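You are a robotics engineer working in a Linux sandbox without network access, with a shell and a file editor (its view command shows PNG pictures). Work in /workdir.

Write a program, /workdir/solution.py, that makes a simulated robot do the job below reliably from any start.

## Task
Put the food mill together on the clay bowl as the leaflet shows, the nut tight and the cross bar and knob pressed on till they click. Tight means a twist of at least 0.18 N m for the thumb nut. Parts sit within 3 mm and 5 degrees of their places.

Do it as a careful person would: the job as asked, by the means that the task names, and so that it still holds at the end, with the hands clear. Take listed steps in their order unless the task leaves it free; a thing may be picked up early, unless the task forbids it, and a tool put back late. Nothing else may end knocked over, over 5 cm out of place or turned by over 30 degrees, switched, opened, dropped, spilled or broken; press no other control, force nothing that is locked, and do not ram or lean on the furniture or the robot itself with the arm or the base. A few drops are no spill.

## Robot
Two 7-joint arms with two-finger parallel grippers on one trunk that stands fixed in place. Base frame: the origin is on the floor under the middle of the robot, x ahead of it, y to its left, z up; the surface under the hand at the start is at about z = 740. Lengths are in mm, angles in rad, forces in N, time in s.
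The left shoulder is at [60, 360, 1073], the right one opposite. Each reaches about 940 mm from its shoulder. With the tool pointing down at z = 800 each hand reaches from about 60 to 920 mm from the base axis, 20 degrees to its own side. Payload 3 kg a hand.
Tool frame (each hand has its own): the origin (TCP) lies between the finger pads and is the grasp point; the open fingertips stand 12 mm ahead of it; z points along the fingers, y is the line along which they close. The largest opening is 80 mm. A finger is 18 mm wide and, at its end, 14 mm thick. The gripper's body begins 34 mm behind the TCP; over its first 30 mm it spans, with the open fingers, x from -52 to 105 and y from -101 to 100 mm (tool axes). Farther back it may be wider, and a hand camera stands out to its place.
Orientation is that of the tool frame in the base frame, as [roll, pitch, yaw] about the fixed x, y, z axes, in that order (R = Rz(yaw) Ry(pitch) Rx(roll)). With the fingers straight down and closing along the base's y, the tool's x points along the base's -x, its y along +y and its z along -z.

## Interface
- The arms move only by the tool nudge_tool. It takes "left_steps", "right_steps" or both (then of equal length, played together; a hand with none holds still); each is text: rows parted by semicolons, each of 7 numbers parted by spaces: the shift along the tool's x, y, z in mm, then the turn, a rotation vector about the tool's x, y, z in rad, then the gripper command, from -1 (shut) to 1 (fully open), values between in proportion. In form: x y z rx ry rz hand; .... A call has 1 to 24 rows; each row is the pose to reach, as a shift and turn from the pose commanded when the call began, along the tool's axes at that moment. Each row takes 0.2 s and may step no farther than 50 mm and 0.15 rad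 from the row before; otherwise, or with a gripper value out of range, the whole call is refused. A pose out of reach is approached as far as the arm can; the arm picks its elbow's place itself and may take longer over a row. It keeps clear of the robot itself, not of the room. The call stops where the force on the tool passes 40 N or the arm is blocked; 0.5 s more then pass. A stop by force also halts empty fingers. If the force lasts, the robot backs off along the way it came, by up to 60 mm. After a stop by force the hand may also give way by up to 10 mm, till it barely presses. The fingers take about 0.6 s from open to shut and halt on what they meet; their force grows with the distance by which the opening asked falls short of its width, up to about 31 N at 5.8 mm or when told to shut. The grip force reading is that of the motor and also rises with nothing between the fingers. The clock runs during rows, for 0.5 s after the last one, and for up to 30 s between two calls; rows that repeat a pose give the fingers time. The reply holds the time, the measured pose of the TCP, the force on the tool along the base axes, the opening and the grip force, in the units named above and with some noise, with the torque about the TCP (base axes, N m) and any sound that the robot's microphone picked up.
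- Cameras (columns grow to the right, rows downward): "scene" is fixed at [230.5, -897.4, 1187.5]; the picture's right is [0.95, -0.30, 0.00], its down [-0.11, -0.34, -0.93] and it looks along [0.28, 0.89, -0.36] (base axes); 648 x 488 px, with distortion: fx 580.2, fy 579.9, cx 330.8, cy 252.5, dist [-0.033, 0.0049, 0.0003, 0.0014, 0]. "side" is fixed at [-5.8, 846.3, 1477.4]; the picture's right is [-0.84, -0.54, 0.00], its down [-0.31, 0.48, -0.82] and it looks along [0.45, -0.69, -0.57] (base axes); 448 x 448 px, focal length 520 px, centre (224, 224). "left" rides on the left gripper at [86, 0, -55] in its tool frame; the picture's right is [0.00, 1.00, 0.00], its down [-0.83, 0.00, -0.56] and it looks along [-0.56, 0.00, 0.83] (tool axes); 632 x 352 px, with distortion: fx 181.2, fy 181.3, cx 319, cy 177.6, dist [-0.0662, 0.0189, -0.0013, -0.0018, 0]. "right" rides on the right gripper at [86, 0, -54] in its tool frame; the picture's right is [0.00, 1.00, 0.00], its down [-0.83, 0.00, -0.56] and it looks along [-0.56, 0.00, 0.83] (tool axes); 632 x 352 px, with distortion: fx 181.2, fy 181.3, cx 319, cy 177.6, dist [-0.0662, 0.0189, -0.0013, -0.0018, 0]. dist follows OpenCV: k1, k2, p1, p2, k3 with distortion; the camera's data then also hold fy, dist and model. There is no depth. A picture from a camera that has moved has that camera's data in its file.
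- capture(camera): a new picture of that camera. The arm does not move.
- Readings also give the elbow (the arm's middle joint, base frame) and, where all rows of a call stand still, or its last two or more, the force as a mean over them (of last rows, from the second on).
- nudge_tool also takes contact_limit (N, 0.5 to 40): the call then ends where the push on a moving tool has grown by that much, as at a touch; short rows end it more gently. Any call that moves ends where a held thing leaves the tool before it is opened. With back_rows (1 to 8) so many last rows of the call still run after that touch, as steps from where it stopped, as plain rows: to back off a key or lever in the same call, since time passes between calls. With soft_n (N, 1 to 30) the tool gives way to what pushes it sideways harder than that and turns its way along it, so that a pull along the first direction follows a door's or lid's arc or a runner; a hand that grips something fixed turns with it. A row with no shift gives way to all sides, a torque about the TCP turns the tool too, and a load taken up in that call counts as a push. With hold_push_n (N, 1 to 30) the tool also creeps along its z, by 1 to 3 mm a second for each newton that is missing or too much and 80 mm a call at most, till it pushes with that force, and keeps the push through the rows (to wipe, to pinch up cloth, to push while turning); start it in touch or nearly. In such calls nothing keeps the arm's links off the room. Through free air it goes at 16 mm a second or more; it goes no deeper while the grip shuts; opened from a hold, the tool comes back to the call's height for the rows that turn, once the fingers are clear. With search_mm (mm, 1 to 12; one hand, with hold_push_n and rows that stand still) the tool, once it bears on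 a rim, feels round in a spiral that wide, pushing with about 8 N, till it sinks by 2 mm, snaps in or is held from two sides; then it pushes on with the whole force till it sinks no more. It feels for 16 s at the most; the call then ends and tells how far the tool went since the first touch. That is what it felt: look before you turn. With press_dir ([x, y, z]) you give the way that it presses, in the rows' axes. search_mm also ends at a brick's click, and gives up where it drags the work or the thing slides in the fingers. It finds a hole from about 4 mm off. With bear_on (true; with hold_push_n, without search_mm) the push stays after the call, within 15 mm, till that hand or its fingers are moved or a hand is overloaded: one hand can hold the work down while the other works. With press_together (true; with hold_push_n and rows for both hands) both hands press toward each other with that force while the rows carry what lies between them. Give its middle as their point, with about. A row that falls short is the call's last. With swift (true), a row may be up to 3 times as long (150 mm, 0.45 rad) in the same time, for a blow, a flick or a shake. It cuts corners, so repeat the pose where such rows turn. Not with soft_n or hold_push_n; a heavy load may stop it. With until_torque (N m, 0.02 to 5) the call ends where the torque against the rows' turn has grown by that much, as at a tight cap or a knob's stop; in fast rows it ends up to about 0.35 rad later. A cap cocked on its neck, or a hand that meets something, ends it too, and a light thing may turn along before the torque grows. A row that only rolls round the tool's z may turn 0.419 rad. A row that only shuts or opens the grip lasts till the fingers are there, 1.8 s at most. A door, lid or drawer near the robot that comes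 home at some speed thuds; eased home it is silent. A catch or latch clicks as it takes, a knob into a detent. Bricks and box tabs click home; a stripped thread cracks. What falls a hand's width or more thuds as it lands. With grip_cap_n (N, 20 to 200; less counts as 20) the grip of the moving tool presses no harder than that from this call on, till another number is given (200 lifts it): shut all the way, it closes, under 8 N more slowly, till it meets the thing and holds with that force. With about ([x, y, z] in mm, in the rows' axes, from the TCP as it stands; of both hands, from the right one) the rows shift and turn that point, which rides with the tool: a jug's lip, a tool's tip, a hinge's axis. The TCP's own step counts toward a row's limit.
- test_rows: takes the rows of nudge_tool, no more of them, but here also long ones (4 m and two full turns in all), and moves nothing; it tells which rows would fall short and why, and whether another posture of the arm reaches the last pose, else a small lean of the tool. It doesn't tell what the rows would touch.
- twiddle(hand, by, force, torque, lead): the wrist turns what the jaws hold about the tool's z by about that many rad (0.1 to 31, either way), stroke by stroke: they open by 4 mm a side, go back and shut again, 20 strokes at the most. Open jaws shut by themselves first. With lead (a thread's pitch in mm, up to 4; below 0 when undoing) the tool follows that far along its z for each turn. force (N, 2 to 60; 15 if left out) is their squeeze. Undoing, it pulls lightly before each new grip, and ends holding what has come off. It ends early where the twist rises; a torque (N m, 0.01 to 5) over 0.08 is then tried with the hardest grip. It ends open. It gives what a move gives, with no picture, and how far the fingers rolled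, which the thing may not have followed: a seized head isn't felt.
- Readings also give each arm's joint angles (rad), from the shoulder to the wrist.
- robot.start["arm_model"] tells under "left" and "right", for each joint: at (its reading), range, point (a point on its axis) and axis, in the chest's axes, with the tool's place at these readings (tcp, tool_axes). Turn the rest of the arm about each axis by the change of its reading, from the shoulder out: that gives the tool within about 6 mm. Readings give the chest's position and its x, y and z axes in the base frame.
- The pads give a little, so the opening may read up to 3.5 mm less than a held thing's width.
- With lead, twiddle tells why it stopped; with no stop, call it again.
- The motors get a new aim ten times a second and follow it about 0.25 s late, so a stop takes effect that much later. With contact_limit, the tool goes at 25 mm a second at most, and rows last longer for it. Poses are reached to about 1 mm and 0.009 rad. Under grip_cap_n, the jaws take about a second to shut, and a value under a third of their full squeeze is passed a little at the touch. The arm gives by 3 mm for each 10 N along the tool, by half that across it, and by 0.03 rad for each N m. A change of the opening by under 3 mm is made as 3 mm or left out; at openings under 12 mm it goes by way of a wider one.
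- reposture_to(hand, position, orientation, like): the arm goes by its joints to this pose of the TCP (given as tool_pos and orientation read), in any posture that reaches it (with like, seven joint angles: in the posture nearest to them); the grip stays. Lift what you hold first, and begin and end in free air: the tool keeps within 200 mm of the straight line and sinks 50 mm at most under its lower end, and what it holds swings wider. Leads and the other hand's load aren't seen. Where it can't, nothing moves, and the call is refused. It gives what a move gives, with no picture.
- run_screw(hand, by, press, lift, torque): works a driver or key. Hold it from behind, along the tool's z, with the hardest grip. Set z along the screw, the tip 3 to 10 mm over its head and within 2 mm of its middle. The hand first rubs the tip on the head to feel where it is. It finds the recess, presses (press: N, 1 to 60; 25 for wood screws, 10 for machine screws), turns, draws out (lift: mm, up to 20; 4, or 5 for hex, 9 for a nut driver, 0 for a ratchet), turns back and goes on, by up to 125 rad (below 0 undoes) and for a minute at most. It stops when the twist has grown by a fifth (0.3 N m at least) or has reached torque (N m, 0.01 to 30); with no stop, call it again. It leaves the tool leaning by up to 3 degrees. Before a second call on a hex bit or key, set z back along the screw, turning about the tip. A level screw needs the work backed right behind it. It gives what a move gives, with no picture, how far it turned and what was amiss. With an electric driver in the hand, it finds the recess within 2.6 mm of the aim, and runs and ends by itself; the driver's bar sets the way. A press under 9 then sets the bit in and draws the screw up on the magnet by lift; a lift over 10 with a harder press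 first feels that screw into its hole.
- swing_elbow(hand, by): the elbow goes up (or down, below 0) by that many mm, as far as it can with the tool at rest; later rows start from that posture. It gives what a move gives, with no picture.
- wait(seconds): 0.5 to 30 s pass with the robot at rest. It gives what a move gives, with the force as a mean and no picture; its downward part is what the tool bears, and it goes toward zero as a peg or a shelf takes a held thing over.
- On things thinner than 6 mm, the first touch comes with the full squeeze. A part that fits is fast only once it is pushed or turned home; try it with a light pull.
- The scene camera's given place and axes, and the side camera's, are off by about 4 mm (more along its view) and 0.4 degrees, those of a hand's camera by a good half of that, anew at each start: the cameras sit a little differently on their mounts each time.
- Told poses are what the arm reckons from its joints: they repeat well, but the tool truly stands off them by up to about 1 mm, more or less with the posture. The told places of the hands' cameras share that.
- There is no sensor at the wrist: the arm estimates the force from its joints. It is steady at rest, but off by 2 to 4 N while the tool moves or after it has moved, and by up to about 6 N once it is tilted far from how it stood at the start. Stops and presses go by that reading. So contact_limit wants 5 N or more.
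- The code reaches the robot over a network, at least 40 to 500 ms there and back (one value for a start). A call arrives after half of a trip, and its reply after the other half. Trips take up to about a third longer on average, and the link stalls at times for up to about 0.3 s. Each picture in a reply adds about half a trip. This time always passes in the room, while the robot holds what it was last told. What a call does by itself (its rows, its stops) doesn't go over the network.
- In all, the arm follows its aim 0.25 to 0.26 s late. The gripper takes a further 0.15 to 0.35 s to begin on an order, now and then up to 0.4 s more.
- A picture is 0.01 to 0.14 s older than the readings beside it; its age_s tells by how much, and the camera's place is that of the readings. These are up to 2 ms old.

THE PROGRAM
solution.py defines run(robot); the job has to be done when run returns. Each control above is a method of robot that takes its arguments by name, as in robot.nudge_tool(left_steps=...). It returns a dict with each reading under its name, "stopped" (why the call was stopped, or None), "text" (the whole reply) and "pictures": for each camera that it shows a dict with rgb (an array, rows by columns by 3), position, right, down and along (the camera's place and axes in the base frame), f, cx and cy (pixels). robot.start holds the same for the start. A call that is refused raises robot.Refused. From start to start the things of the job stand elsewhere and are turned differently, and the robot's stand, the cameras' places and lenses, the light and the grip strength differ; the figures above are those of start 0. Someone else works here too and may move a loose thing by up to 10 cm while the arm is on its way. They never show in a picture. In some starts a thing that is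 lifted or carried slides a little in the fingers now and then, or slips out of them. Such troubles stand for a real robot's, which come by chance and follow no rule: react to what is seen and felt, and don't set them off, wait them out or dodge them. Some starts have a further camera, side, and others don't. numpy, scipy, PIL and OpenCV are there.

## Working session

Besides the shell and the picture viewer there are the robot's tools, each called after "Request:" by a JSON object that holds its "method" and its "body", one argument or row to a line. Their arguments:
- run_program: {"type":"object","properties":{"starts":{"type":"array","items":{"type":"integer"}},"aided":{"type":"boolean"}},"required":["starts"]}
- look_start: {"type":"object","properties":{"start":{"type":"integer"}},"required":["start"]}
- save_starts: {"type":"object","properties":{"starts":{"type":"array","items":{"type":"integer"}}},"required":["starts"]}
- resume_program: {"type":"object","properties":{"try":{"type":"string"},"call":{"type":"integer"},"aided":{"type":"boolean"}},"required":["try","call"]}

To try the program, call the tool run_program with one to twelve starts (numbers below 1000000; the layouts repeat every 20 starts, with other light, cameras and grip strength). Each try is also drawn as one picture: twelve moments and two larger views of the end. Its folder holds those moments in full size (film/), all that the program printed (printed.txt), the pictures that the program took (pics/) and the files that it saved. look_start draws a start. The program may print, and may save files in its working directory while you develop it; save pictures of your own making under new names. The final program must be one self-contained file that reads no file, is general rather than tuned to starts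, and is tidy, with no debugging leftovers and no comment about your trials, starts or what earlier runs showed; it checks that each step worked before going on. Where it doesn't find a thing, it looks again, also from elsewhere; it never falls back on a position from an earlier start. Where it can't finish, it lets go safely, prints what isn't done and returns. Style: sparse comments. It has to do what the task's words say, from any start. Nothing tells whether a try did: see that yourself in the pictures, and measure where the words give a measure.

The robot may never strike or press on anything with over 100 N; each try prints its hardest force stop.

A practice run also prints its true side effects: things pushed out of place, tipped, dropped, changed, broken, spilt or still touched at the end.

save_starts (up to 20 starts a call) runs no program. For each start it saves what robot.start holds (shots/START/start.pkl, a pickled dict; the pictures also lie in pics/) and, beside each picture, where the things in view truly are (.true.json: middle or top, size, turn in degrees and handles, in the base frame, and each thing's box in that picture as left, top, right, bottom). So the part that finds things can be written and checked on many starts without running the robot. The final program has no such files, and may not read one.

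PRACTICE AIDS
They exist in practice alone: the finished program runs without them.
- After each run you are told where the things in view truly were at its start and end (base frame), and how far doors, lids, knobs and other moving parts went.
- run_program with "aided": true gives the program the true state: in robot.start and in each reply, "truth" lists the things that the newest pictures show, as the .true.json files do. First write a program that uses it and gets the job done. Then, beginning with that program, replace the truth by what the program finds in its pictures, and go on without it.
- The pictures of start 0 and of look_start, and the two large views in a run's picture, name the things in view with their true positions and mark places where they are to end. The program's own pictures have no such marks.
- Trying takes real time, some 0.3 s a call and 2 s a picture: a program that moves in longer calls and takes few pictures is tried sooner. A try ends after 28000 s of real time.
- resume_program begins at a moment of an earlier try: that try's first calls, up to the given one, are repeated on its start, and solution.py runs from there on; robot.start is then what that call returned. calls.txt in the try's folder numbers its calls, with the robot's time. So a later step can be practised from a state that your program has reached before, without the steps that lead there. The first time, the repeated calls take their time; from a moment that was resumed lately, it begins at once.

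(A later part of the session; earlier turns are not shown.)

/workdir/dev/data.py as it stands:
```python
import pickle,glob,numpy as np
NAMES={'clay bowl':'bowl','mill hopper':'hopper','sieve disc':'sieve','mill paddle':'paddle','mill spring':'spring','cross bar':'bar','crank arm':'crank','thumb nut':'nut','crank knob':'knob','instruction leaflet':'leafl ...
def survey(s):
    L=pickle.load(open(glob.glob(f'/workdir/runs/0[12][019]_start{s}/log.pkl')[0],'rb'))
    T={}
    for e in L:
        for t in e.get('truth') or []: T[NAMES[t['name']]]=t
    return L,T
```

```bash
cd /workdir; cat src/d_vision.py src/e_arm.py
```

```text
# ---------------------------------------------------------------- pictures

MOUNT = Pose([85.65, 0, -54.55], Rotation.from_euler("xyz", [-34.22, 0, 90], degrees=True).as_matrix())
TINTS = {"table": (0, 0), "steel": (0.31, -0.02), "green": (0.09, 0.36), "brass": (1.05, 0.22),
         "wood": (0.85, 0.07), "clay": (1.3, -0.12)}
COLOURS = [*TINTS, "coil"]


def chroma(rgb):
    red, green, blue = np.moveaxis(np.log(cv2.GaussianBlur(rgb.astype(np.float32), (0, 0), 0.7) + 6), 2, 0)
    return np.dstack([red - blue, green - (red + blue) / 2])


def camera_pose(picture):
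    axes = np.array([picture["right"], picture["down"], picture["along"]]).T
    return Pose(picture["position"], Rotation.from_matrix(axes).as_matrix())


def sample(image, uv, how=cv2.INTER_LINEAR):
    return cv2.remap(image, np.asarray(uv, np.float32), None, how)


class View:
    """One picture of a hand camera."""

    def __init__(self, picture, tool, mount, gap, table_tint):
        self.rgb, self.tool, self.mount, self.gap = picture["rgb"].astype(np.float32), tool, mount, gap
        self.pose = tool @ mount
        self.focal = vec(picture["f"], picture.get("fy", picture["f"]))
        self.centre = vec(picture["cx"], picture["cy"])
        self.dist = picture.get("dist", np.zeros(5))
        smooth = cv2.GaussianBlur(self.rgb, (0, 0), 0.7)
        self.slopes = cv2.Scharr(smooth, -1, 1, 0) / 32, cv2.Scharr(smooth, -1, 0, 1) / 32
        tint = chroma(self.rgb) - table_tint
        misfit = np.dstack([((tint - t) ** 2 * (1, 6)).sum(2) for t in TINTS.values()]).astype(np.float32)
        likeness = np.exp((misfit.min(2, keepdims=True) - misfit) / 0.04)
        shares = likeness / likeness.sum(2, keepdims=True)
        sparkle = np.sqrt(np.abs(cv2.cornerMinEigenVal(np.log(smooth.mean(2) + 20), 3, 3)))
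        self.colours = np.dstack([shares, np.clip(sparkle / 0.04 - 0.4, 0, 1) * (0.3 + 0.7 * shares[..., 1])])
        self.clear = self.past_the_hand()

    def past_the_hand(self):
        clear = np.ones(self.rgb.shape[:2], np.uint8)
        clear[:3] = clear[:, :3] = clear[:, -3:] = 0
        clear[round(self.pixels(self.mount.inv([20, 0, -33]))[1]):] = 0
        for side in (-1, 1):
            for joint in (((0, 15, 12), (0, 17, -7)), ((7, 17, -7), (13, 27, -22)), ((11, 27, -22), (11, 27, -40))):
                corners = [(x, side * (self.gap / 2 + y), z) for x in (-10, 10) for *ys, z in joint for y in ys]
                cv2.fillConvexPoly(clear, cv2.convexHull(np.int32(self.pixels(self.mount.inv(corners)).round())), 0)
        return cv2.erode(clear, np.ones((3, 3))).astype(np.float32)

    def from_tool(self):
        """The same picture with the tool's frame as the world."""
        view = copy.copy(self)
        view.pose = self.mount
        return view

    def without(self, points):
        """The same picture, blind within the points' outline."""
        view = copy.copy(self)
        hull = cv2.convexHull(np.int32(self.project(points).clip(-500, 1500).round()))
        view.clear = cv2.polylines(cv2.fillConvexPoly(self.clear.copy(), hull, 0), [hull], True, 0, 7)
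        return view

    def pixels(self, points):
        depth = np.maximum(points[..., 2], 1)
        x, y = np.clip(points[..., 0] / depth, -3, 3), np.clip(points[..., 1] / depth, -3, 3)
        k1, k2, p1, p2 = self.dist[:4]
        r2 = x * x + y * y
        swell = 1 + k1 * r2 + k2 * r2 * r2
        bent = x * swell + 2 * p1 * x * y + p2 * (r2 + 2 * x * x), y * swell + p1 * (r2 + 2 * y * y) + 2 * p2 * x * y
        return self.centre + self.focal * np.stack(bent, -1)

    def project(self, points):
        return self.pixels(self.pose.inv(points))

    def sees(self, points):
        return sample(self.clear, self.project(points)[None])[0] > 0.9

    def contrast(self, colour, points):
        """The share of the colour within the points' outline, less its share just outside."""
        uv = self.project(points)
        hull = cv2.convexHull(np.int32((16 * uv.clip(-500, 1500)).round()))
        zones = np.zeros(self.clear.shape, np.uint8)
        for zone, width in ((2, round(8 + 1200 / max(norm(points[0] - self.pose.p), 60))), (0, 3)):
            cv2.polylines(zones, [hull], True, zone, width, shift=4)
        zones = cv2.fillConvexPoly(zones, hull, 1, shift=4) * self.clear
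        share = self.colours[..., COLOURS.index(colour)]
        inside, outside = share[zones == 1], share[zones == 2]
        return inside.mean() - outside.mean() if min(len(inside), len(outside)) > 20 else 0.0

    def find_edges(self, uv, normals, reach):
        """For each pixel, the way along its normal to the best edge nearby, and that edge's strength."""
        steps = np.arange(-reach - 0.5, reach + 0.51, 0.5)
        gx, gy = (sample(g, uv[:, None] + steps[:, None] * normals[:, None], cv2.INTER_CUBIC) for g in self.slopes)
        nx, ny = normals.T[:, :, None, None]
        across = np.linalg.norm(gx * nx + gy * ny, axis=2)
        clean = np.maximum(across - 1.5 * np.linalg.norm(gx * ny - gy * nx, axis=2), 0)
        peak = (across[:, 1:-1] >= across[:, :-2]) & (across[:, 1:-1] > across[:, 2:])
        merit = peak * np.sqrt(clean[:, 1:-1]) * np.exp(-(steps[1:-1] / reach) ** 2)
        row, best = np.arange(len(uv)), merit.argmax(1) + 1
        before, at, after = (across[row, best + k] for k in (-1, 0, 1))
        offset = steps[best] + np.clip(0.25 * (before - after) / np.minimum(before - 2 * at + after, -1e-6), -1, 1)
        return offset, np.clip((clean[row, best] - 1.5) / 5, 0, 1) * (merit.max(1) > 0)


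def calibrate(views):
    """The camera's true place on the hand, from where the dark pads of the open fingers show."""
    edges = (((8.2, 49.9, -4.2), (8.2, 49.8, 9.1), (0, 1, 0)), ((7, 48.9, -5.15), (-8.3, 48.9, -5.15), (0, 1, 0)),
             ((-9.3, 43, -5.15), (-9.3, 48, -5.15), (-1, 0, 0)), ((8.2, 42, 10.15), (8.2, 48.5, 10.15), (0, 0, 1)))
    outside, inside = (np.vstack([(np.linspace(a, b, 8) + k * vec(*out)) * (1, side, 1)
                                  for a, b, out in edges for side in (-1, 1)]) for k in (0.5, -0.5))
    grey = cv2.GaussianBlur(np.mean([view.rgb.mean(2) for view in views], 0), (0, 0), 0.6)
    shift = np.zeros(3)
    for step in (1, 0.2, 0.05):
        shifts = shift + step * np.mgrid[-8:9, -8:9, -8:9].reshape(3, -1).T
        light, dark = (sample(grey, views[0].pixels(MOUNT.inv(points - shifts[:, None])), cv2.INTER_CUBIC)
                       for points in (outside, inside))
        shift = shifts[np.sqrt(np.maximum(light - dark, 0)).sum(1).argmax()]
    return MOUNT.moved(shift)


def matches(shape, pose, view, others, reach):
    """Pairs the shape's edges with the picture's: offsets, strengths and their change with the pose."""
    points, tangents, shown = shape.edges(pose.inv(view.pose.p))
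    points, tangents = pose(points[shown]), tangents[shown] @ pose.R.T
    shown = view.sees(points) if len(points) else np.zeros(0, bool)
    for other, where in others:
        shown &= ~other.hides(where.inv(points), where.inv(view.pose.p))
    if shown.sum() < 4:
        return np.zeros(0), np.zeros(0), np.zeros((0, 6))
    points, tangents = points[shown], tangents[shown]
    uv = view.project(points)
    slope = np.stack([view.project(points + 0.01 * axis) - uv for axis in np.eye(3)], -1) / 0.01
    along = unit(np.einsum("nij,nj->ni", slope, tangents))
    normals = np.c_[along[:, 1], -along[:, 0]]
    change = np.einsum("ni,nij->nj", normals, slope)
    return *view.find_edges(uv, normals, reach), np.c_[change, np.cross(points - pose.p, change)]


def fit(shape, guess, views, slack, others=(), reaches=(6, 6, 4, 3, 2, 2, 1.5)):
    """Moves the shape onto the pictures' edges, held to the guess by the slack in x, y, z and the three turns.

    Returns the pose and the share of the shape's edges that the pictures bear out.
    """
    pose, hold = guess, np.diag(1 / np.maximum(slack, 1e-4) ** 2)
    for reach in reaches:
        offset, strength, change = map(np.concatenate, zip(*(matches(shape, pose, v, others, reach) for v in views)))
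        if len(offset) < 12:
            return guess, 0.0
        away = np.r_[pose.p - guess.p, rotvec(pose.R @ guess.R.T)]
        step = np.zeros(6)
        for _ in range(3):
            weight = 0.7 * strength / (1 + ((offset - change @ step) / (reach / 4)) ** 2)
            step = np.linalg.solve(change.T @ (change * weight[:, None]) + hold,
                                   change.T @ (offset * weight) - hold @ away)
        pose = pose.moved(step[:3], step[3:])
    return pose, float(np.mean(np.sqrt(strength) * np.exp(-((offset - change @ step) / 0.8) ** 2)))


class Chart:
    """What several views show of a patch of the table, in level layers."""

    CELL, RIM = 2.0, 130

    def __init__(self, views, low, high):
        self.views, self.low, self.layers = views, vec(*low), {}
        self.size = tuple(8 * np.ceil((vec(*high) - self.low) / self.CELL / 8).astype(int))

    def places(self, cells):
        return self.low + self.CELL * np.asarray(cells, float)

    def layer(self, z):
        """The share of each colour, then the strength of edges as cosine and sine of twice their direction."""
        z = 4 * round(z / 4)
        if z not in self.layers:
            coarse = self.places(np.moveaxis(np.mgrid[:self.size[0]:8, :self.size[1]:8], 0, 2) + 3.5)
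            points = np.dstack([coarse, np.full(coarse.shape[:2], z)])
            total, weights = 0, 1e-3
            for view in self.views:
                ray = view.pose.p - points
                nearness = (ray[..., 2] / np.linalg.norm(ray, axis=2)) ** 4
                grid = cv2.resize(np.dstack([view.project(points), nearness]).astype(np.float32), self.size[::-1])
                uv = np.ascontiguousarray(grid[..., :2])
                weight = (grid[..., 2] * sample(view.clear, uv))[..., None]
                gx, gy = (cv2.Sobel(sample(view.rgb, uv), -1, *d, scale=1 / 8) for d in ((0, 1), (1, 0)))
                xx, yy, xy = (cv2.transform(g, np.ones((1, 3))) for g in (gx * gx, gy * gy, gx * gy))
                edges = np.dstack([yy - xx, -2 * xy]) / (xx + yy + 40)[..., None]
                total = total + weight * np.dstack([sample(view.colours, uv), edges])
                weights = weights + weight
            self.layers[z] = np.moveaxis(cv2.GaussianBlur(total / weights, (0, 0), 0.6), 2, 0).astype(np.float16)
        return self.layers[z]

    def cover(self, points, margin):
        """The cells that lie within the margin of the points' outline."""
        cells = np.int32(((points[:, :2] - self.low) / self.CELL).round())[:, ::-1]
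        hull = cv2.convexHull(np.ascontiguousarray(cells))
        mask = cv2.fillConvexPoly(np.zeros(self.size, np.uint8), hull, 1)
        return cv2.polylines(mask, [hull], True, 1, max(1, round(2 * margin / self.CELL))) > 0

    def search(self, kind, rest, allowed, count=3):
        """The likeliest poses of a thing that lies as in the rest pose, turned and shifted on the level."""
        rows, columns = np.nonzero(allowed)
        if not len(rows):
            return []
        corner, size = np.array([rows.min(), columns.min()]), (np.ptp(rows) + 1, np.ptp(columns) + 1)
        padded = functools.cache(lambda z, channel: np.pad(self.layer(z)[channel].astype(np.float32), self.RIM))
        colour = COLOURS.index(kind.colour)
        points, tangents, spots, halo = kind.template(rest)
        best, best_yaw = np.full(size, -1, np.float32), np.zeros(size, np.float32)
        for yaw in kind.yaws(rest):
            spin = upright((0, 0, 0), yaw)
            twice = 2 * (np.arctan2(tangents[:, 1], tangents[:, 0]) + yaw)
            terms = ((points, -2, kind.crisp * np.cos(twice)), (points, -1, kind.crisp * np.sin(twice)),
                     (spots, colour, np.full(len(spots), 0.6)), (halo, colour, np.full(len(halo), -0.6)))
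            score = np.zeros(size, np.float32)
            for where, channel, weights in terms:
                cells = (self.RIM + corner + spin(where)[:, :2] / self.CELL).round().astype(int)
                for (i, j), z, weight in zip(cells, where[:, 2], weights / len(where)):
                    cv2.scaleAdd(padded(4 * round(z / 4), channel)[i:i + size[0], j:j + size[1]], weight, score, score)
            best_yaw[score > best] = yaw
            best = np.maximum(best, score)
        best[~allowed[corner[0]:, corner[1]:][:size[0], :size[1]]] = -1
        peaks = np.argwhere((best == ndimage.maximum_filter(best, 9)) & (best > 0.1))
        peaks = sorted(map(tuple, peaks), key=lambda cell: -best[cell])[:count]
        return [(float(best[c]), upright((*self.places(corner + c), 0), best_yaw[c]) @ rest) for c in peaks]

    def table_top(self):
        labels, count = ndimage.label(self.layer(TABLE)[0] > 0.7)
        largest = labels == 1 + np.argmax(np.bincount(labels.ravel(), minlength=2)[1:])
        return self.cover(self.places(np.argwhere(largest)), 1) if count else largest


def judge(kind, guess, views, slack, others=(), reaches=(6, 6, 4, 3, 2, 2, 1.5)):
    """Fits the thing, and rates the result by its edges and by its colour against that of its surroundings."""
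    pose, support = fit(kind.shape, guess, views, slack, others, reaches)
    contrast = np.mean([view.contrast(kind.colour, pose(kind.patch)) for view in views])
    return kind.crisp * support + (1.5 - kind.crisp) * contrast, pose


def nearest_views(views, point, count=5):
    return sorted((v for v in views if v.sees(point[None])[0]), key=lambda v: norm(v.pose.p - point))[:count] or views


def find(kind, chart, allowed, board=None, last=None):
    """The best rated pose of the thing in the allowed cells of the chart."""
    on_board = beside_board = allowed
    if board is not None and len(kind.rests) > 1:
        on_board = allowed & chart.cover(board(BOARD.patch), 4)
        beside_board = allowed & ~chart.cover(board(BOARD.patch * 0.95), 1)
    guesses = []
    for rest in kind.rests:
        raised = rest(kind.bulk)[:, 2].min() > TABLE + 4
        guesses += chart.search(kind, rest, on_board if raised else beside_board, 2)
    guesses = [guess for _, guess in sorted(guesses, key=lambda guess: -guess[0])[:6]]
    if kind in (BOARD, CRANK):
        guesses += [guess @ upright(2 * kind.middle * (1, 1, 0), math.pi) for guess in guesses]
    rated = [judge(kind, guess, nearest_views(chart.views, guess(kind.middle)), kind.slack)
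             for guess in guesses + [last] * (last is not None)]
    return max(rated, key=lambda found: found[0], default=(0.0, None))


# ---------------------------------------------------------------- arms

DOWN = np.diag([-1.0, 1, -1])
SHUT, WIDE = 0.0, 80.0
UPPER_ARM, FOREARM = 326.6, 392.8


class Trouble(Exception):
    """A step went wrong."""


class Slip(Trouble):
    def __init__(self, arm):
        super().__init__("it slipped out of the fingers")
        self.arm = arm


def straight(start, end, pace):
    way, angle = start.apart(end)
    count = max(1, math.ceil(max(way / pace, angle / 0.11)))
    spin = rotvec(end.R @ start.R.T)
    return [start.moved((end.p - start.p) * k / count, spin * k / count) for k in range(1, count + 1)]


def backed(tool, way):
    return tool.moved(-way * tool.R[:, 2])


class Arm:
    def __init__(self, robot, name, readings):
        self.robot, self.name, self.readings = robot, name, readings
        self.side = 1 if name == "left" else -1
        self.shoulder = readings["chest position"] + vec(60, 360 * self.side, 0)
        self.rest = hand_pose((360, 540 * self.side, 1075), 0, -0.17)
        self.aim, self.opening, self.heard = self.pose, WIDE, ""
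        self.load = self.grip = self.held = None
        self.mount, self.bias, self.tint = MOUNT, np.zeros(3), np.zeros(2)

    def reading(self, name):
        return np.array(self.readings[f"{self.name}_{name}"], float)

    @property
    def pose(self):
        return Pose(self.reading("tool_pos"), Rotation.from_euler("xyz", self.reading("orientation")).as_matrix())

    @property
    def gap(self):
        return float(self.reading("finger_gap"))

    def shot(self):
        picture = self.robot.capture(camera=self.name)["pictures"][self.name]
        return picture, self.pose, self.gap

    def view(self, picture, _, gap):
        return View(picture, (camera_pose(picture) @ MOUNT.inv).moved(-self.bias), self.mount, gap, self.tint)

    def look(self):
        return self.view(*self.shot())

    def calibrate(self, shots):
        self.bias = np.median([(camera_pose(picture) @ MOUNT.inv).p - tool.p for picture, tool, _ in shots], 0)
        tints = np.vstack([chroma(picture["rgb"])[:222:3, ::3].reshape(-1, 2) for picture, _, _ in shots])
        self.tint = np.median(tints[tints[:, 0] < np.percentile(tints[:, 0], 15) + 0.05], 0)
        self.mount = calibrate([self.view(*shot) for shot in shots])

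    def skeleton(self, tool):
        """The elbow and the wrist for this pose, and by roughly how many mm it lies within the arm's reach."""
        along = tool.R[:, 2]
        out = level(heading(tool.p - 207 * along - self.shoulder))
        ahead = unit(np.cross(along, np.cross(UP, out)))
        wrist = tool.p - 207 * along - 88 * ahead
        span = norm(wrist - self.shoulder)
        fold = math.acos(np.clip((span ** 2 + FOREARM ** 2 - UPPER_ARM ** 2) / (2 * span * FOREARM), -1, 1))
        dip = fold - math.asin((wrist - self.shoulder)[2] / span)
        elbow = wrist - FOREARM * (math.cos(dip) * out - math.sin(dip) * UP)
        bend = math.atan2(-along[2], along @ out) - dip + 0.21
        roll = math.atan2(tool.R[:, 0] @ np.cross(along, ahead), -tool.R[:, 0] @ ahead)
        ease = min(UPPER_ARM + FOREARM - 8 - span, span - 250, 150 * (bend + 0.3), 150 * (2.6 - bend),
                   150 * (2.75 - abs(wrap(roll + 0.785 * self.side))))
        return elbow, wrist, ease

    def polar(self, tool):
        out, yaw, middle = tool.p - self.shoulder, Pose(R=tool.R @ DOWN).yaw, -0.785 * self.side
        lean = rotvec(turn(-yaw * UP) @ tool.R @ DOWN)
        return vec(norm(out[:2]), heading(out), out[2], middle + wrap(yaw - heading(out) - middle), *lean)

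    def swing(self, start, end, pace=40.0):
        """Poses on a way round the shoulder that keeps the wrist within its range."""
        a, b = self.polar(start), self.polar(end)
        count = max(1, math.ceil(start.apart(end)[0] / pace))
        while True:
            poses = [Pose(self.shoulder + v[0] * level(v[1]) + v[2] * UP, turn((v[1] + v[3]) * UP) @ turn(v[4:]) @ DOWN)
                     for v in np.linspace(a, b, count + 1)]
            excess = max(max(way / pace, angle * 330 / pace) for way, angle in map(Pose.apart, poses, poses[1:]))
            if excess <= 1:
                return poses[1:]
            count = math.ceil(count * excess)

    def rows(self, poses):
        rows, last = [], np.zeros(3)
        for step in (self.aim.inv @ pose for pose in poses):
            spin = rotvec(step.R)
            last = min(spin, spin - 2 * math.pi * unit(spin), key=lambda s: norm(s - last))
            rows.append(" ".join(f"{v:.4f}" for v in (*step.p, *last, self.opening / 40 - 1)))
        return {f"{self.name}_steps": "; ".join(rows)}

    def reaches(self, *stations):
        poses = [pose for a, b in zip((self.aim, *stations), stations) for pose in self.swing(a, b, 260)]
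        try:
            return "short" not in self.robot.test_rows(**self.rows(poses))["text"]
        except self.robot.Refused:
            return False

    def nudge(self, poses, **options):
        try:
            reply = self.robot.nudge_tool(**self.rows(poses), **options)
        except self.robot.Refused as refusal:
            raise Trouble(f"a move was refused: {refusal}") from None
        self.readings.update(reply)
        self.heard += " ".join(line for line in reply["text"].splitlines() if "heard" in line)
        line, self.aim = unit(poses[-1].p - poses[0].p), poses[-1]
        if "row's line" in reply["text"]:
            self.aim = self.aim.moved(line * (line @ (self.pose.p - self.aim.p)))
        elif reply["stopped"] or "now the measured" in reply["text"]:
            self.aim = self.pose
        log_call(self, poses, options, reply)  # dev
        if self.load and self.gap < max(self.grip.width - 5, 1):
            self.load = None
            raise Slip(self)
        return reply["stopped"]

    def follow(self, poses, **options):
        """Plays the poses, and tells whether a limit given in the options ended the move."""
        count = math.ceil(len(poses) / 24)
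        for k in range(count):
            batch = poses[len(poses) * k // count:len(poses) * (k + 1) // count]
            stopped = self.nudge(batch, **options)
            if stopped and options:
                return True
            way, angle = self.pose.apart(batch[-1])
            if stopped or way > 6 + 0.3 * options.get("contact_limit", 0) or angle > 0.035:
                self.aim = self.pose
                raise Trouble(f"the {self.name} arm fell short: {stopped or 'out of reach'}")
        return False

    def move(self, goal, pace=30.0, **options):
        return self.follow(straight(self.aim, goal, pace), **options)

    def feel(self, goal, way, pace, limit):
        """Goes onto the goal along that direction unless it meets something. Tells how far short it ends."""
        start = goal.moved(way * (way @ (self.aim.p - goal.p)))
        self.follow(straight(start, goal, pace), contact_limit=limit)
        return float(way @ (goal.p - self.pose.p))

    def trust(self, share):
        """Corrects the aim by the readings; only in free air."""
        self.aim = self.aim.moved(share * (self.pose.p - self.aim.p), share * rotvec(self.pose.R @ self.aim.R.T))

    def settle(self, goal, pace=30.0):
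        """The arm leaves out very small steps, so each correction comes by way of a larger one."""
        for _ in range(3):
            self.follow(straight(self.aim, goal.moved(3 * UP, 0.024 * UP), pace) + [goal])
            miss, angle = self.pose.p - goal.p, self.pose.apart(goal)[1]
            self.trust(0.75)
            if norm(miss * (1, 1, 0.4)) < 0.5 and angle < 0.004:
                break

    def jaws(self, opening, **options):
        self.opening = opening
        if opening != SHUT:
            self.load = None
        self.nudge([self.aim] * 2, **options)

    def roll(self, angle, **options):
        count = math.ceil(abs(angle) / 0.4)
        return self.nudge([self.aim @ upright((0, 0, 0), angle * (k + 1) / count) for k in range(count)], **options)

    def roll_to(self, goal):
        """Goes to a pose that lies close by but for a roll."""
        angle = (self.aim.inv @ goal).yaw
        count = math.ceil(abs(angle) / 0.4 + 1e-6)
        self.follow([goal @ upright((0, 0, 0), angle * (k / count - 1)) for k in range(count + 1)])
```

```bash
cd /workdir; cat src/f_plan.py dev/hooks.py dev/lib.py dev/build.py; cat tmp/plan.py
```

```text
# ---------------------------------------------------------------- grips and clearance

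LEANS = (0, 0.2, -0.2, 0.45, -0.45, 0.65, -0.65)


class Grip:
    """The hand's pose in a thing's frame. Use is "any", "relay" (only to shift the thing) or "fallen"."""

    def __init__(self, pose, width, bother, use="any"):
        self.pose, self.width, self.bother, self.use = pose, width, bother, use
        self.opening, self.lean = max(width + 13, 24), abs(pose.R[2, 0])


class Part:
    """A thing's grips, and its seat in its base's frame.

    It may first touch at lead above the seat, and has gone in at leeway.
    """

    def __init__(self, kind, grips, base, seat, lead, leeway, clicks=False):
        self.kind, self.grips, self.base, self.seat = kind, grips, base, upright(seat)
        self.lead, self.leeway, self.clicks = lead, leeway, clicks

    def drop(self, grip, goal):
        """How far above its goal the part is let go, where the hand would otherwise meet the mill."""
        if on_table(goal) or self.kind not in (SIEVE, SPRING):
            return 0.0
        if self.kind is SIEVE:
            return 11.5 + 120 * grip.lean
        return 42.0 if grip.use == "fallen" else 9 + 30 * grip.lean


def on_table(pose):
    return pose.p[2] < TABLE + 30


def stem_grips(width, z, fallen_z=None):
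    grips = []
    for yaw in np.linspace(0, 2 * math.pi, ROUND, endpoint=False):
        grips += [Grip(hand_pose((0, 0, z), yaw, pitch), width, 8 * pitch ** 2 + 2 * abs(pitch))
                  for pitch in LEANS]
        if fallen_z:
            grips += [Grip(backed(hand_pose((0, 0, fallen_z), yaw, pitch), 6.5), width, 0, "fallen")
                      for pitch in (0.75, -0.8, -1.05, -1.2)]
    return grips


def flat_grips(width, places):
    return [Grip(hand_pose((x, 0, z + 6 * abs(pitch)), yaw, pitch), width, bother + 8 * pitch ** 2 + 2 * abs(pitch))
            for x, z, bother in places for yaw in (0, math.pi) for pitch in LEANS]


def crank_grips():
    by_pin = [Grip(hand_pose((CRANK_PIN, 0, 22 + 2 * abs(pitch)), side * math.pi / 2 + skew, pitch), 8,
                   2 + 2 * abs(pitch) + abs(skew), "relay") for side in (-1, 1) for skew in (0, -0.3, 0.3) for pitch in LEANS]
    return by_pin + flat_grips(18, [(26, 13.5, 0), (36, 13.5, 0.2), (46, 13.5, 0.6), (30, 15.5, 1)])


def wall_grips():
    return [Grip(hand_pose(78.2 * level(a) + 57 * UP, a + side * math.pi / 2, 0, side * WALL_LEAN), 3.8, abs(math.cos(a)))
            for a in np.radians([*range(30, 151, 15), 210, 225, 240, 300, 315, 330]) for side in (-1, 1)]


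PARTS = {part.kind: part for part in (
    Part(HOPPER, wall_grips(), BOWL, (0, 0, 51), 16, 5),
    Part(SIEVE, stem_grips(12, 24), HOPPER, (0, 0, 3), 16, 16),
    Part(PADDLE, stem_grips(12, 64), SIEVE, (0, 0, 3), 20, 6),
    Part(SPRING, stem_grips(19.4, 33, 28), PADDLE, (0, 0, 28), 66, 13),
    Part(BAR, flat_grips(24, [(0, 13, 0), (22, 13, 2), (-22, 13, 2)]), HOPPER, (0, 0, 70), 30, 7.5, clicks=True),
    Part(CRANK, crank_grips(), PADDLE, (0, 0, 74), 20, 3.5),
    Part(NUT, stem_grips(25.4, 14.5), PADDLE, (0, 0, 88), 6, 2.2),
    Part(KNOB, stem_grips(31, 28, 28), CRANK, (CRANK_PIN, 0, 8), 20, 9, clicks=True))}


def box_gap(points, low, high):
    return math.sqrt((np.maximum(np.maximum(low - points, points - high), 0) ** 2).sum(1).min(initial=1e6))


def clearance(arm, tool, opening, cloud):
    """How far the fingertips, and the rest of the hand and the forearm, stay from the cloud and the table."""
    half = opening / 2
    boxes = np.array([((-9.5, half, -6), (9.5, half + 14, 10)), ((-10.5, half + 7, -34), (10.5, half + 27, -9)),
                      ((-26, 0, -100), (26, 102, -34)), ((-52, 0, -85), (-26, 25, -42)),
                      ((26, 0, -105), (80, 8, -66)), ((-50, 0, -250), (70, 90, -102))])
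    elbow, wrist, _ = arm.skeleton(tool)
    balls = [(tool((93, 0, -66)), 20)] + [(wrist + way * unit(elbow - wrist), 66) for way in (0, 90, 180)]
    points = tool.inv(cloud)
    points = points[(np.abs(points[:, :2]) < 150).all(1) & (points[:, 2] < 60)]
    points[:, 1] = np.abs(points[:, 1])
    up = tool.R[2] * (1, -np.sign(tool.R[2, 1]), 1)
    gaps = [min(box_gap(points, *ends), tool.p[2] + (ends * up).min(0).sum() - TABLE) for ends in boxes]
    for centre, radius in balls:
        near = cloud[cloud[:, 2] > centre[2] - radius - 50]
        gaps.append(min(box_gap(near, centre, centre), centre[2] - TABLE) - radius)
    return min(gaps[:2]), min(gaps[2:])


def strain(arm, tool, opening, cloud):
    """How awkward the pose is: infinite where it is out of reach or too close to anything."""
    ease = min(arm.skeleton(pose)[2] for pose in (tool, tool.raised(70)))
    if ease < 0 or tool.R[2, 2] > -0.3:
        return math.inf
    tips, body = np.min([clearance(arm, pose, opening, cloud) for pose in (tool, backed(tool, 45))], 0)
    if tips < 1 or body < 4:
        return math.inf
    return 25 / (ease + 8) + 2 / min(tips, 5) + 15 / min(body, 40) + (1 + tool.R[2, 2])


def holding_poses(shaft, towards):
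    """The hand that forks the crank's pin, and the one that turns the nut, for the paddle at shaft."""
    fork = hand_pose(shaft + 72 * level(towards) + 99 * UP, towards + math.pi, 1.05)
    return fork, hand_pose(shaft + 101.5 * UP, towards)
import pickle,time
LOG=[]; OUT=open('log.txt','w'); JOB=[None]; TRUTH={}; NCALL=[0]
NAMES={'clay bowl':'bowl','mill hopper':'hopper','sieve disc':'sieve','mill paddle':'paddle','mill spring':'spring','cross bar':'bar','crank arm':'crank','thumb nut':'nut','crank knob':'knob','instruction leaflet':'leaflet','wide drying board':'board'}
def fmt(x):
    if isinstance(x,Pose):
        z=x.R[:,2]*np.sign(x.R[2,2]); yaw=x.yaw if x.R[2,2]>0 else Pose(R=x.R@DOWN).yaw
        return '(%.1f %.1f %.1f y%.1f t%.1f,%.1f)'%(*x.p,math.degrees(yaw),math.degrees(z[0]),math.degrees(z[1]))
    if isinstance(x,Kind): return x.name
    if isinstance(x,(float,np.floating)): return '%.2f'%x
    if isinstance(x,(tuple,list,np.ndarray)): return '['+' '.join(fmt(v) for v in x)+']'
    return str(x)
def true_of(kind):
    t=TRUTH.get(kind.name)
    if not t: return ''
    c=np.array(t['centre'],float); y=math.radians(t['yaw']); m={'hopper':(0,-42.5),'crank':(33.7,0)}.get(kind.name,(0,0)); c[:2]-=turn(y*UP)[:2,:2]@m
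    return ' TRUE(%.1f %.1f %.0f y%.0f t%s)'%(c[0],c[1],t['foot_top_z'][0],t['yaw'],t['tilt'])
def note(*a):
    t=JOB[0].arms[0].readings['time_s']; k=[x for x in a if isinstance(x,Kind)]
    print('%6.1f #%d'%(t,NCALL[0]),*map(fmt,a),true_of(k[0]) if k and a[0] not in('snug','slid','options','relays') else '',file=OUT,flush=True)
    LOG.append(dict(tag='note',a=[(x.p,x.R) if isinstance(x,Pose) else x.name if isinstance(x,Kind) else x for x in a if not isinstance(x,Arm)]))
def log_call(arm,poses,options,reply):
    ex=[l[:200] for l in reply['text'].split('\n') if not l.startswith(('left_','right_','chest','time_s','left joints','right joints'))]
    w,a=arm.pose.apart(poses[-1])
    print('      . %6.1f #%d %s n%d %s err %.1f %.3f gap %.1f F%s %s %s'%(reply['time_s'],NCALL[0],arm.name[0],len(poses),fmt(arm.pose),w,a,arm.gap,reply[arm.name+'_force'],options or '',ex or ''),file=OUT,flush=True)
class Spy:
    def __init__(s,r): s._r=r; s.start=r.start; s.Refused=r.Refused
    def __getattr__(s,n):
        f=getattr(s._r,n)
        def g(**k):
            NCALL[0]+=1; r=f(**k)
            if n=='capture':
                for t in r.get('truth') or []: TRUTH[NAMES[t['name']]]=t
                a=[a for a in JOB[0].arms if a.name==k['camera']]
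                if a: a=a[0]; LOG.append(dict(tag='pic',n=NCALL[0],cam=a.name,pic=r['pictures'][a.name],p=a.pose.p,R=a.pose.R,gap=a.gap,truth=r.get('truth'),load=a.load and a.load.kind.name,held=a.load and (a.held.p,a.held.R)))
            return r
        return g
def run(robot):
    job=JOB[0]=Job(Spy(robot)); t0=time.process_time()
    try:
        job.assemble()
    except Trouble as e: print('UNFINISHED',e)
    finally:
        pickle.dump(LOG+[dict(tag='cal',arms={a.name:(a.mount.p,a.bias,a.tint) for a in job.arms})],open('log.pkl','wb')); print('cpu %.0f'%(time.process_time()-t0))
import sys,pickle,glob,time
sys.path[:0]=['/workdir/dev','/workdir/tmp']
from data import *
from mont import mont
for f in sorted(glob.glob('/workdir/src/*.py')): exec(compile(open(f).read(),f,'exec'))
np.set_printoptions(precision=2,suppress=True,linewidth=200)
def tint_of(pics):
    t=np.vstack([chroma(p['rgb'])[:222:3,::3].reshape(-1,2) for p in pics]); return np.median(t[t[:,0]<np.percentile(t[:,0],15)+.05],0)
def views_of(L,mounts=None):
    out=[]
    for cam in ('left','right'):
        E=[e for e in L if e['cam']==cam and 'p' in e]
        if not E: continue
        tint=tint_of([e['pic'] for e in E])
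        bias=np.median([(camera_pose(e['pic'])@MOUNT.inv).p-e['p'] for e in E],0)
        for e in E:
            v=View(e['pic'],(camera_pose(e['pic'])@MOUNT.inv).moved(-bias),mounts[cam] if mounts else MOUNT,e['gap'],tint); v.cam=cam; v.tag=e['tag']; out.append(v)
    return out
def overlay(v,items,c,half,n=380,gain=1.25):
    u,w=v.project(np.array(c,float)); h=half*181/max(v.pose.inv(c)[2],20); s=n/2/h
    im=cv2.warpAffine(np.ascontiguousarray(v.rgb[...,::-1]),np.array([[-1/s,0,u+h],[0,-1/s,w+h]]),(n,n),flags=cv2.INTER_CUBIC|cv2.WARP_INVERSE_MAP)
    im=np.clip(im*gain,0,255).astype(np.uint8)
    for sh,pose in items:
        P,T,ok=sh.edges(pose.inv(v.pose.p)); P=pose(P[ok])
        if len(P): P=P[v.sees(P)]
        for a,b in v.project(P): cv2.circle(im,(int(round((u+h-a)*s)),int(round((w+h-b)*s))),1,(0,0,255),-1)
    return im
def label(im,t): cv2.putText(im,t,(4,16),0,.5,(0,255,255),1); return im

def cviews(L):
    V=views_of(L); M={c:calibrate([v for v in V if v.cam==c and v.gap>79]) for c in {v.cam for v in V}}
    return views_of(L,M)
def gsolve(f,D,items,reaches,free=(0,1,5),log=True):
    """items: list of [pose, views]"""
    n=len(D); m=len(free)
    for reach in reaches:
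        N=n+m*len(items); H=np.eye(N)*.02; G=np.zeros(N); sh=f(**D); alts=[f(**{**D,k:D[k]+1e-4}) for k in D]; rr=[]
        for i,(pose,V) in enumerate(items):
            idx=np.r_[0:n,n+m*i:n+m*i+m]
            for v in V:
                eye=pose.inv(v.pose.p); P,T,ok=sh.edges(eye); ok&=v.sees(pose(P))
                if ok.sum()<5: continue
                W=pose(P[ok]); uv=v.project(W); t=unit(v.project(pose(P[ok]+.1*T[ok]))-uv); nn=np.c_[t[:,1],-t[:,0]]
                off,w=v.find_edges(uv,nn,reach); w=w/(1+(off/(reach/4))**2); J=[]
                for a in alts:
                    P2=a.edges(eye)[0]; J.append(((v.project(pose(P2[ok]))-uv)*nn).sum(1)/1e-4 if len(P2)==len(P) else 0*off)
                for k in free:
                    e=np.zeros(6); e[k]=1e-5; J.append(((v.project(pose.moved(e[:3],e[3:])(P[ok]))-uv)*nn).sum(1)/1e-5)
                J=np.array(J).T; H[np.ix_(idx,idx)]+=J.T@(J*w[:,None]); G[idx]+=J.T@(w*off); rr+=list(off[w>.1])
        x=np.linalg.solve(H,G)
        for i,k in enumerate(D): D[k]+=x[i]
        for i,it in enumerate(items): e=np.zeros(6); e[list(free)]=x[n+m*i:n+m*i+m]; it[0]=it[0].moved(e[:3],e[3:])
    if log: print({k:round(float(v),2) for k,v in D.items()},'res %.2f'%np.median(np.abs(rr)))
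def tpose(t,z=740): return upright((*t['centre'][:2],z),np.radians(t['yaw']))
def run_views(run):
    L=pickle.load(open(f'/workdir/runs/{run}/log.pkl','rb')); cal=L[-1]['arms']; out=[]
    for e in L:
        if e['tag']!='pic': continue
        m,b,t=cal[e['cam']]
        class Lazy(dict):
            def __missing__(s,k,e=e,m=m,b=b,t=t):
                s['v']=View(e['pic'],(camera_pose(e['pic'])@MOUNT.inv).moved(-b),Pose(m,MOUNT.R),e['gap'],t); return s['v']
        d=Lazy(e); d['T']={NAMES[t['name']]:t for t in e.get('truth') or []}; out.append(d)
    return out
import sys,glob,re
files=sorted(glob.glob('/workdir/src/*.py'))
mode=sys.argv[1]
s=''.join(open(f).read() for f in files)
if mode=='final':
    s=''.join(l for l in s.splitlines(True) if not l.rstrip().endswith('# dev'))
else:
    for f in sys.argv[2:]: s+='\n\n'+open(f).read()
open('/workdir/solution.py','w').write(s); compile(s,'s','exec'); print(len(s.splitlines()),'lines')
exec(open('dev/lib.py').read())
TR=pickle.load(open('tmp/truth.pkl','rb'))
def note(*a): pass
class Fake:
    class Refused(Exception): pass
    def __init__(s): s.start={'chest position':[0,0,1073],**{n+'_tool_pos':[400,0,1100] for n in ('left','right')},**{n+'_orientation':[3.14,0,3.14] for n in ('left','right')}}
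def true_pose(k,t):
    R=turn(np.radians(t['yaw'])*UP)
    if k is SPRING and t['tilt']>45: R=turn(np.radians(95)*UP)@turn(LYING); return Pose(vec(*t['centre'])-R@k.middle,R)
    if k is CRANK and t['tilt']>2:
        return None
    p=vec(*t['centre'])-R@k.middle; p[2]=t['foot_top_z'][0]; return Pose(p,R)
Arm.reaches=lambda s,*a:True
Job.make_way=lambda s,a:None
for s in map(int,sys.argv[1:]):
    job=Job(Fake()); sc=job.scene; t0=time.process_time()
    fn=f'tmp/scene{s}.pkl'
    try: P,sc.table=pickle.load(open(fn,'rb')); sc.poses={k:Pose(*P[k.name]) for k in THINGS if k.name in P}
    except FileNotFoundError:
        sc.survey(cviews(survey(s+20)[0])); pickle.dump(({k.name:(p.p,p.R) for k,p in sc.poses.items()},sc.table),open(fn,'wb'))
    for k in THINGS:
        if k not in sc.poses: sc.poses[k]=true_pose(k,TR[s][k.name])
        elif k is not SPRING and TR[s][k.name]['tilt']<2: sc.poses[k]=upright((*sc.poses[k].p[:2],TR[s][k.name]['foot_top_z'][0]),sc.poses[k].yaw)
    t0=time.process_time()
    try:
        job.choose_hopper_yaw(); out=f'{s} yaw {np.degrees(sc.hopper_yaw):.0f} {time.process_time()-t0:.0f}s:'
        for k,part in PARTS.items():
            for _ in range(3):
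                t0=time.process_time(); c,arm,tool,grip,goal=job.plan(part); grip=grip.pose; sc.poses[k]=goal
                out+=f" {k.name[:3]}{arm.name[0].upper()}"+(f" p{np.arcsin(-grip.R[2,0]):.1f}" if abs(grip.R[2,0])>.01 else '')+('>tab' if goal.p[2]<770 else '')+f"({c:.0f}"+(f",{time.process_time()-t0:.0f}s)" if time.process_time()-t0>2 else ')')
                if goal.p[2]>770: break
    except Trouble as e: out+=f' FAIL {e}'
    print(out,flush=True)
```

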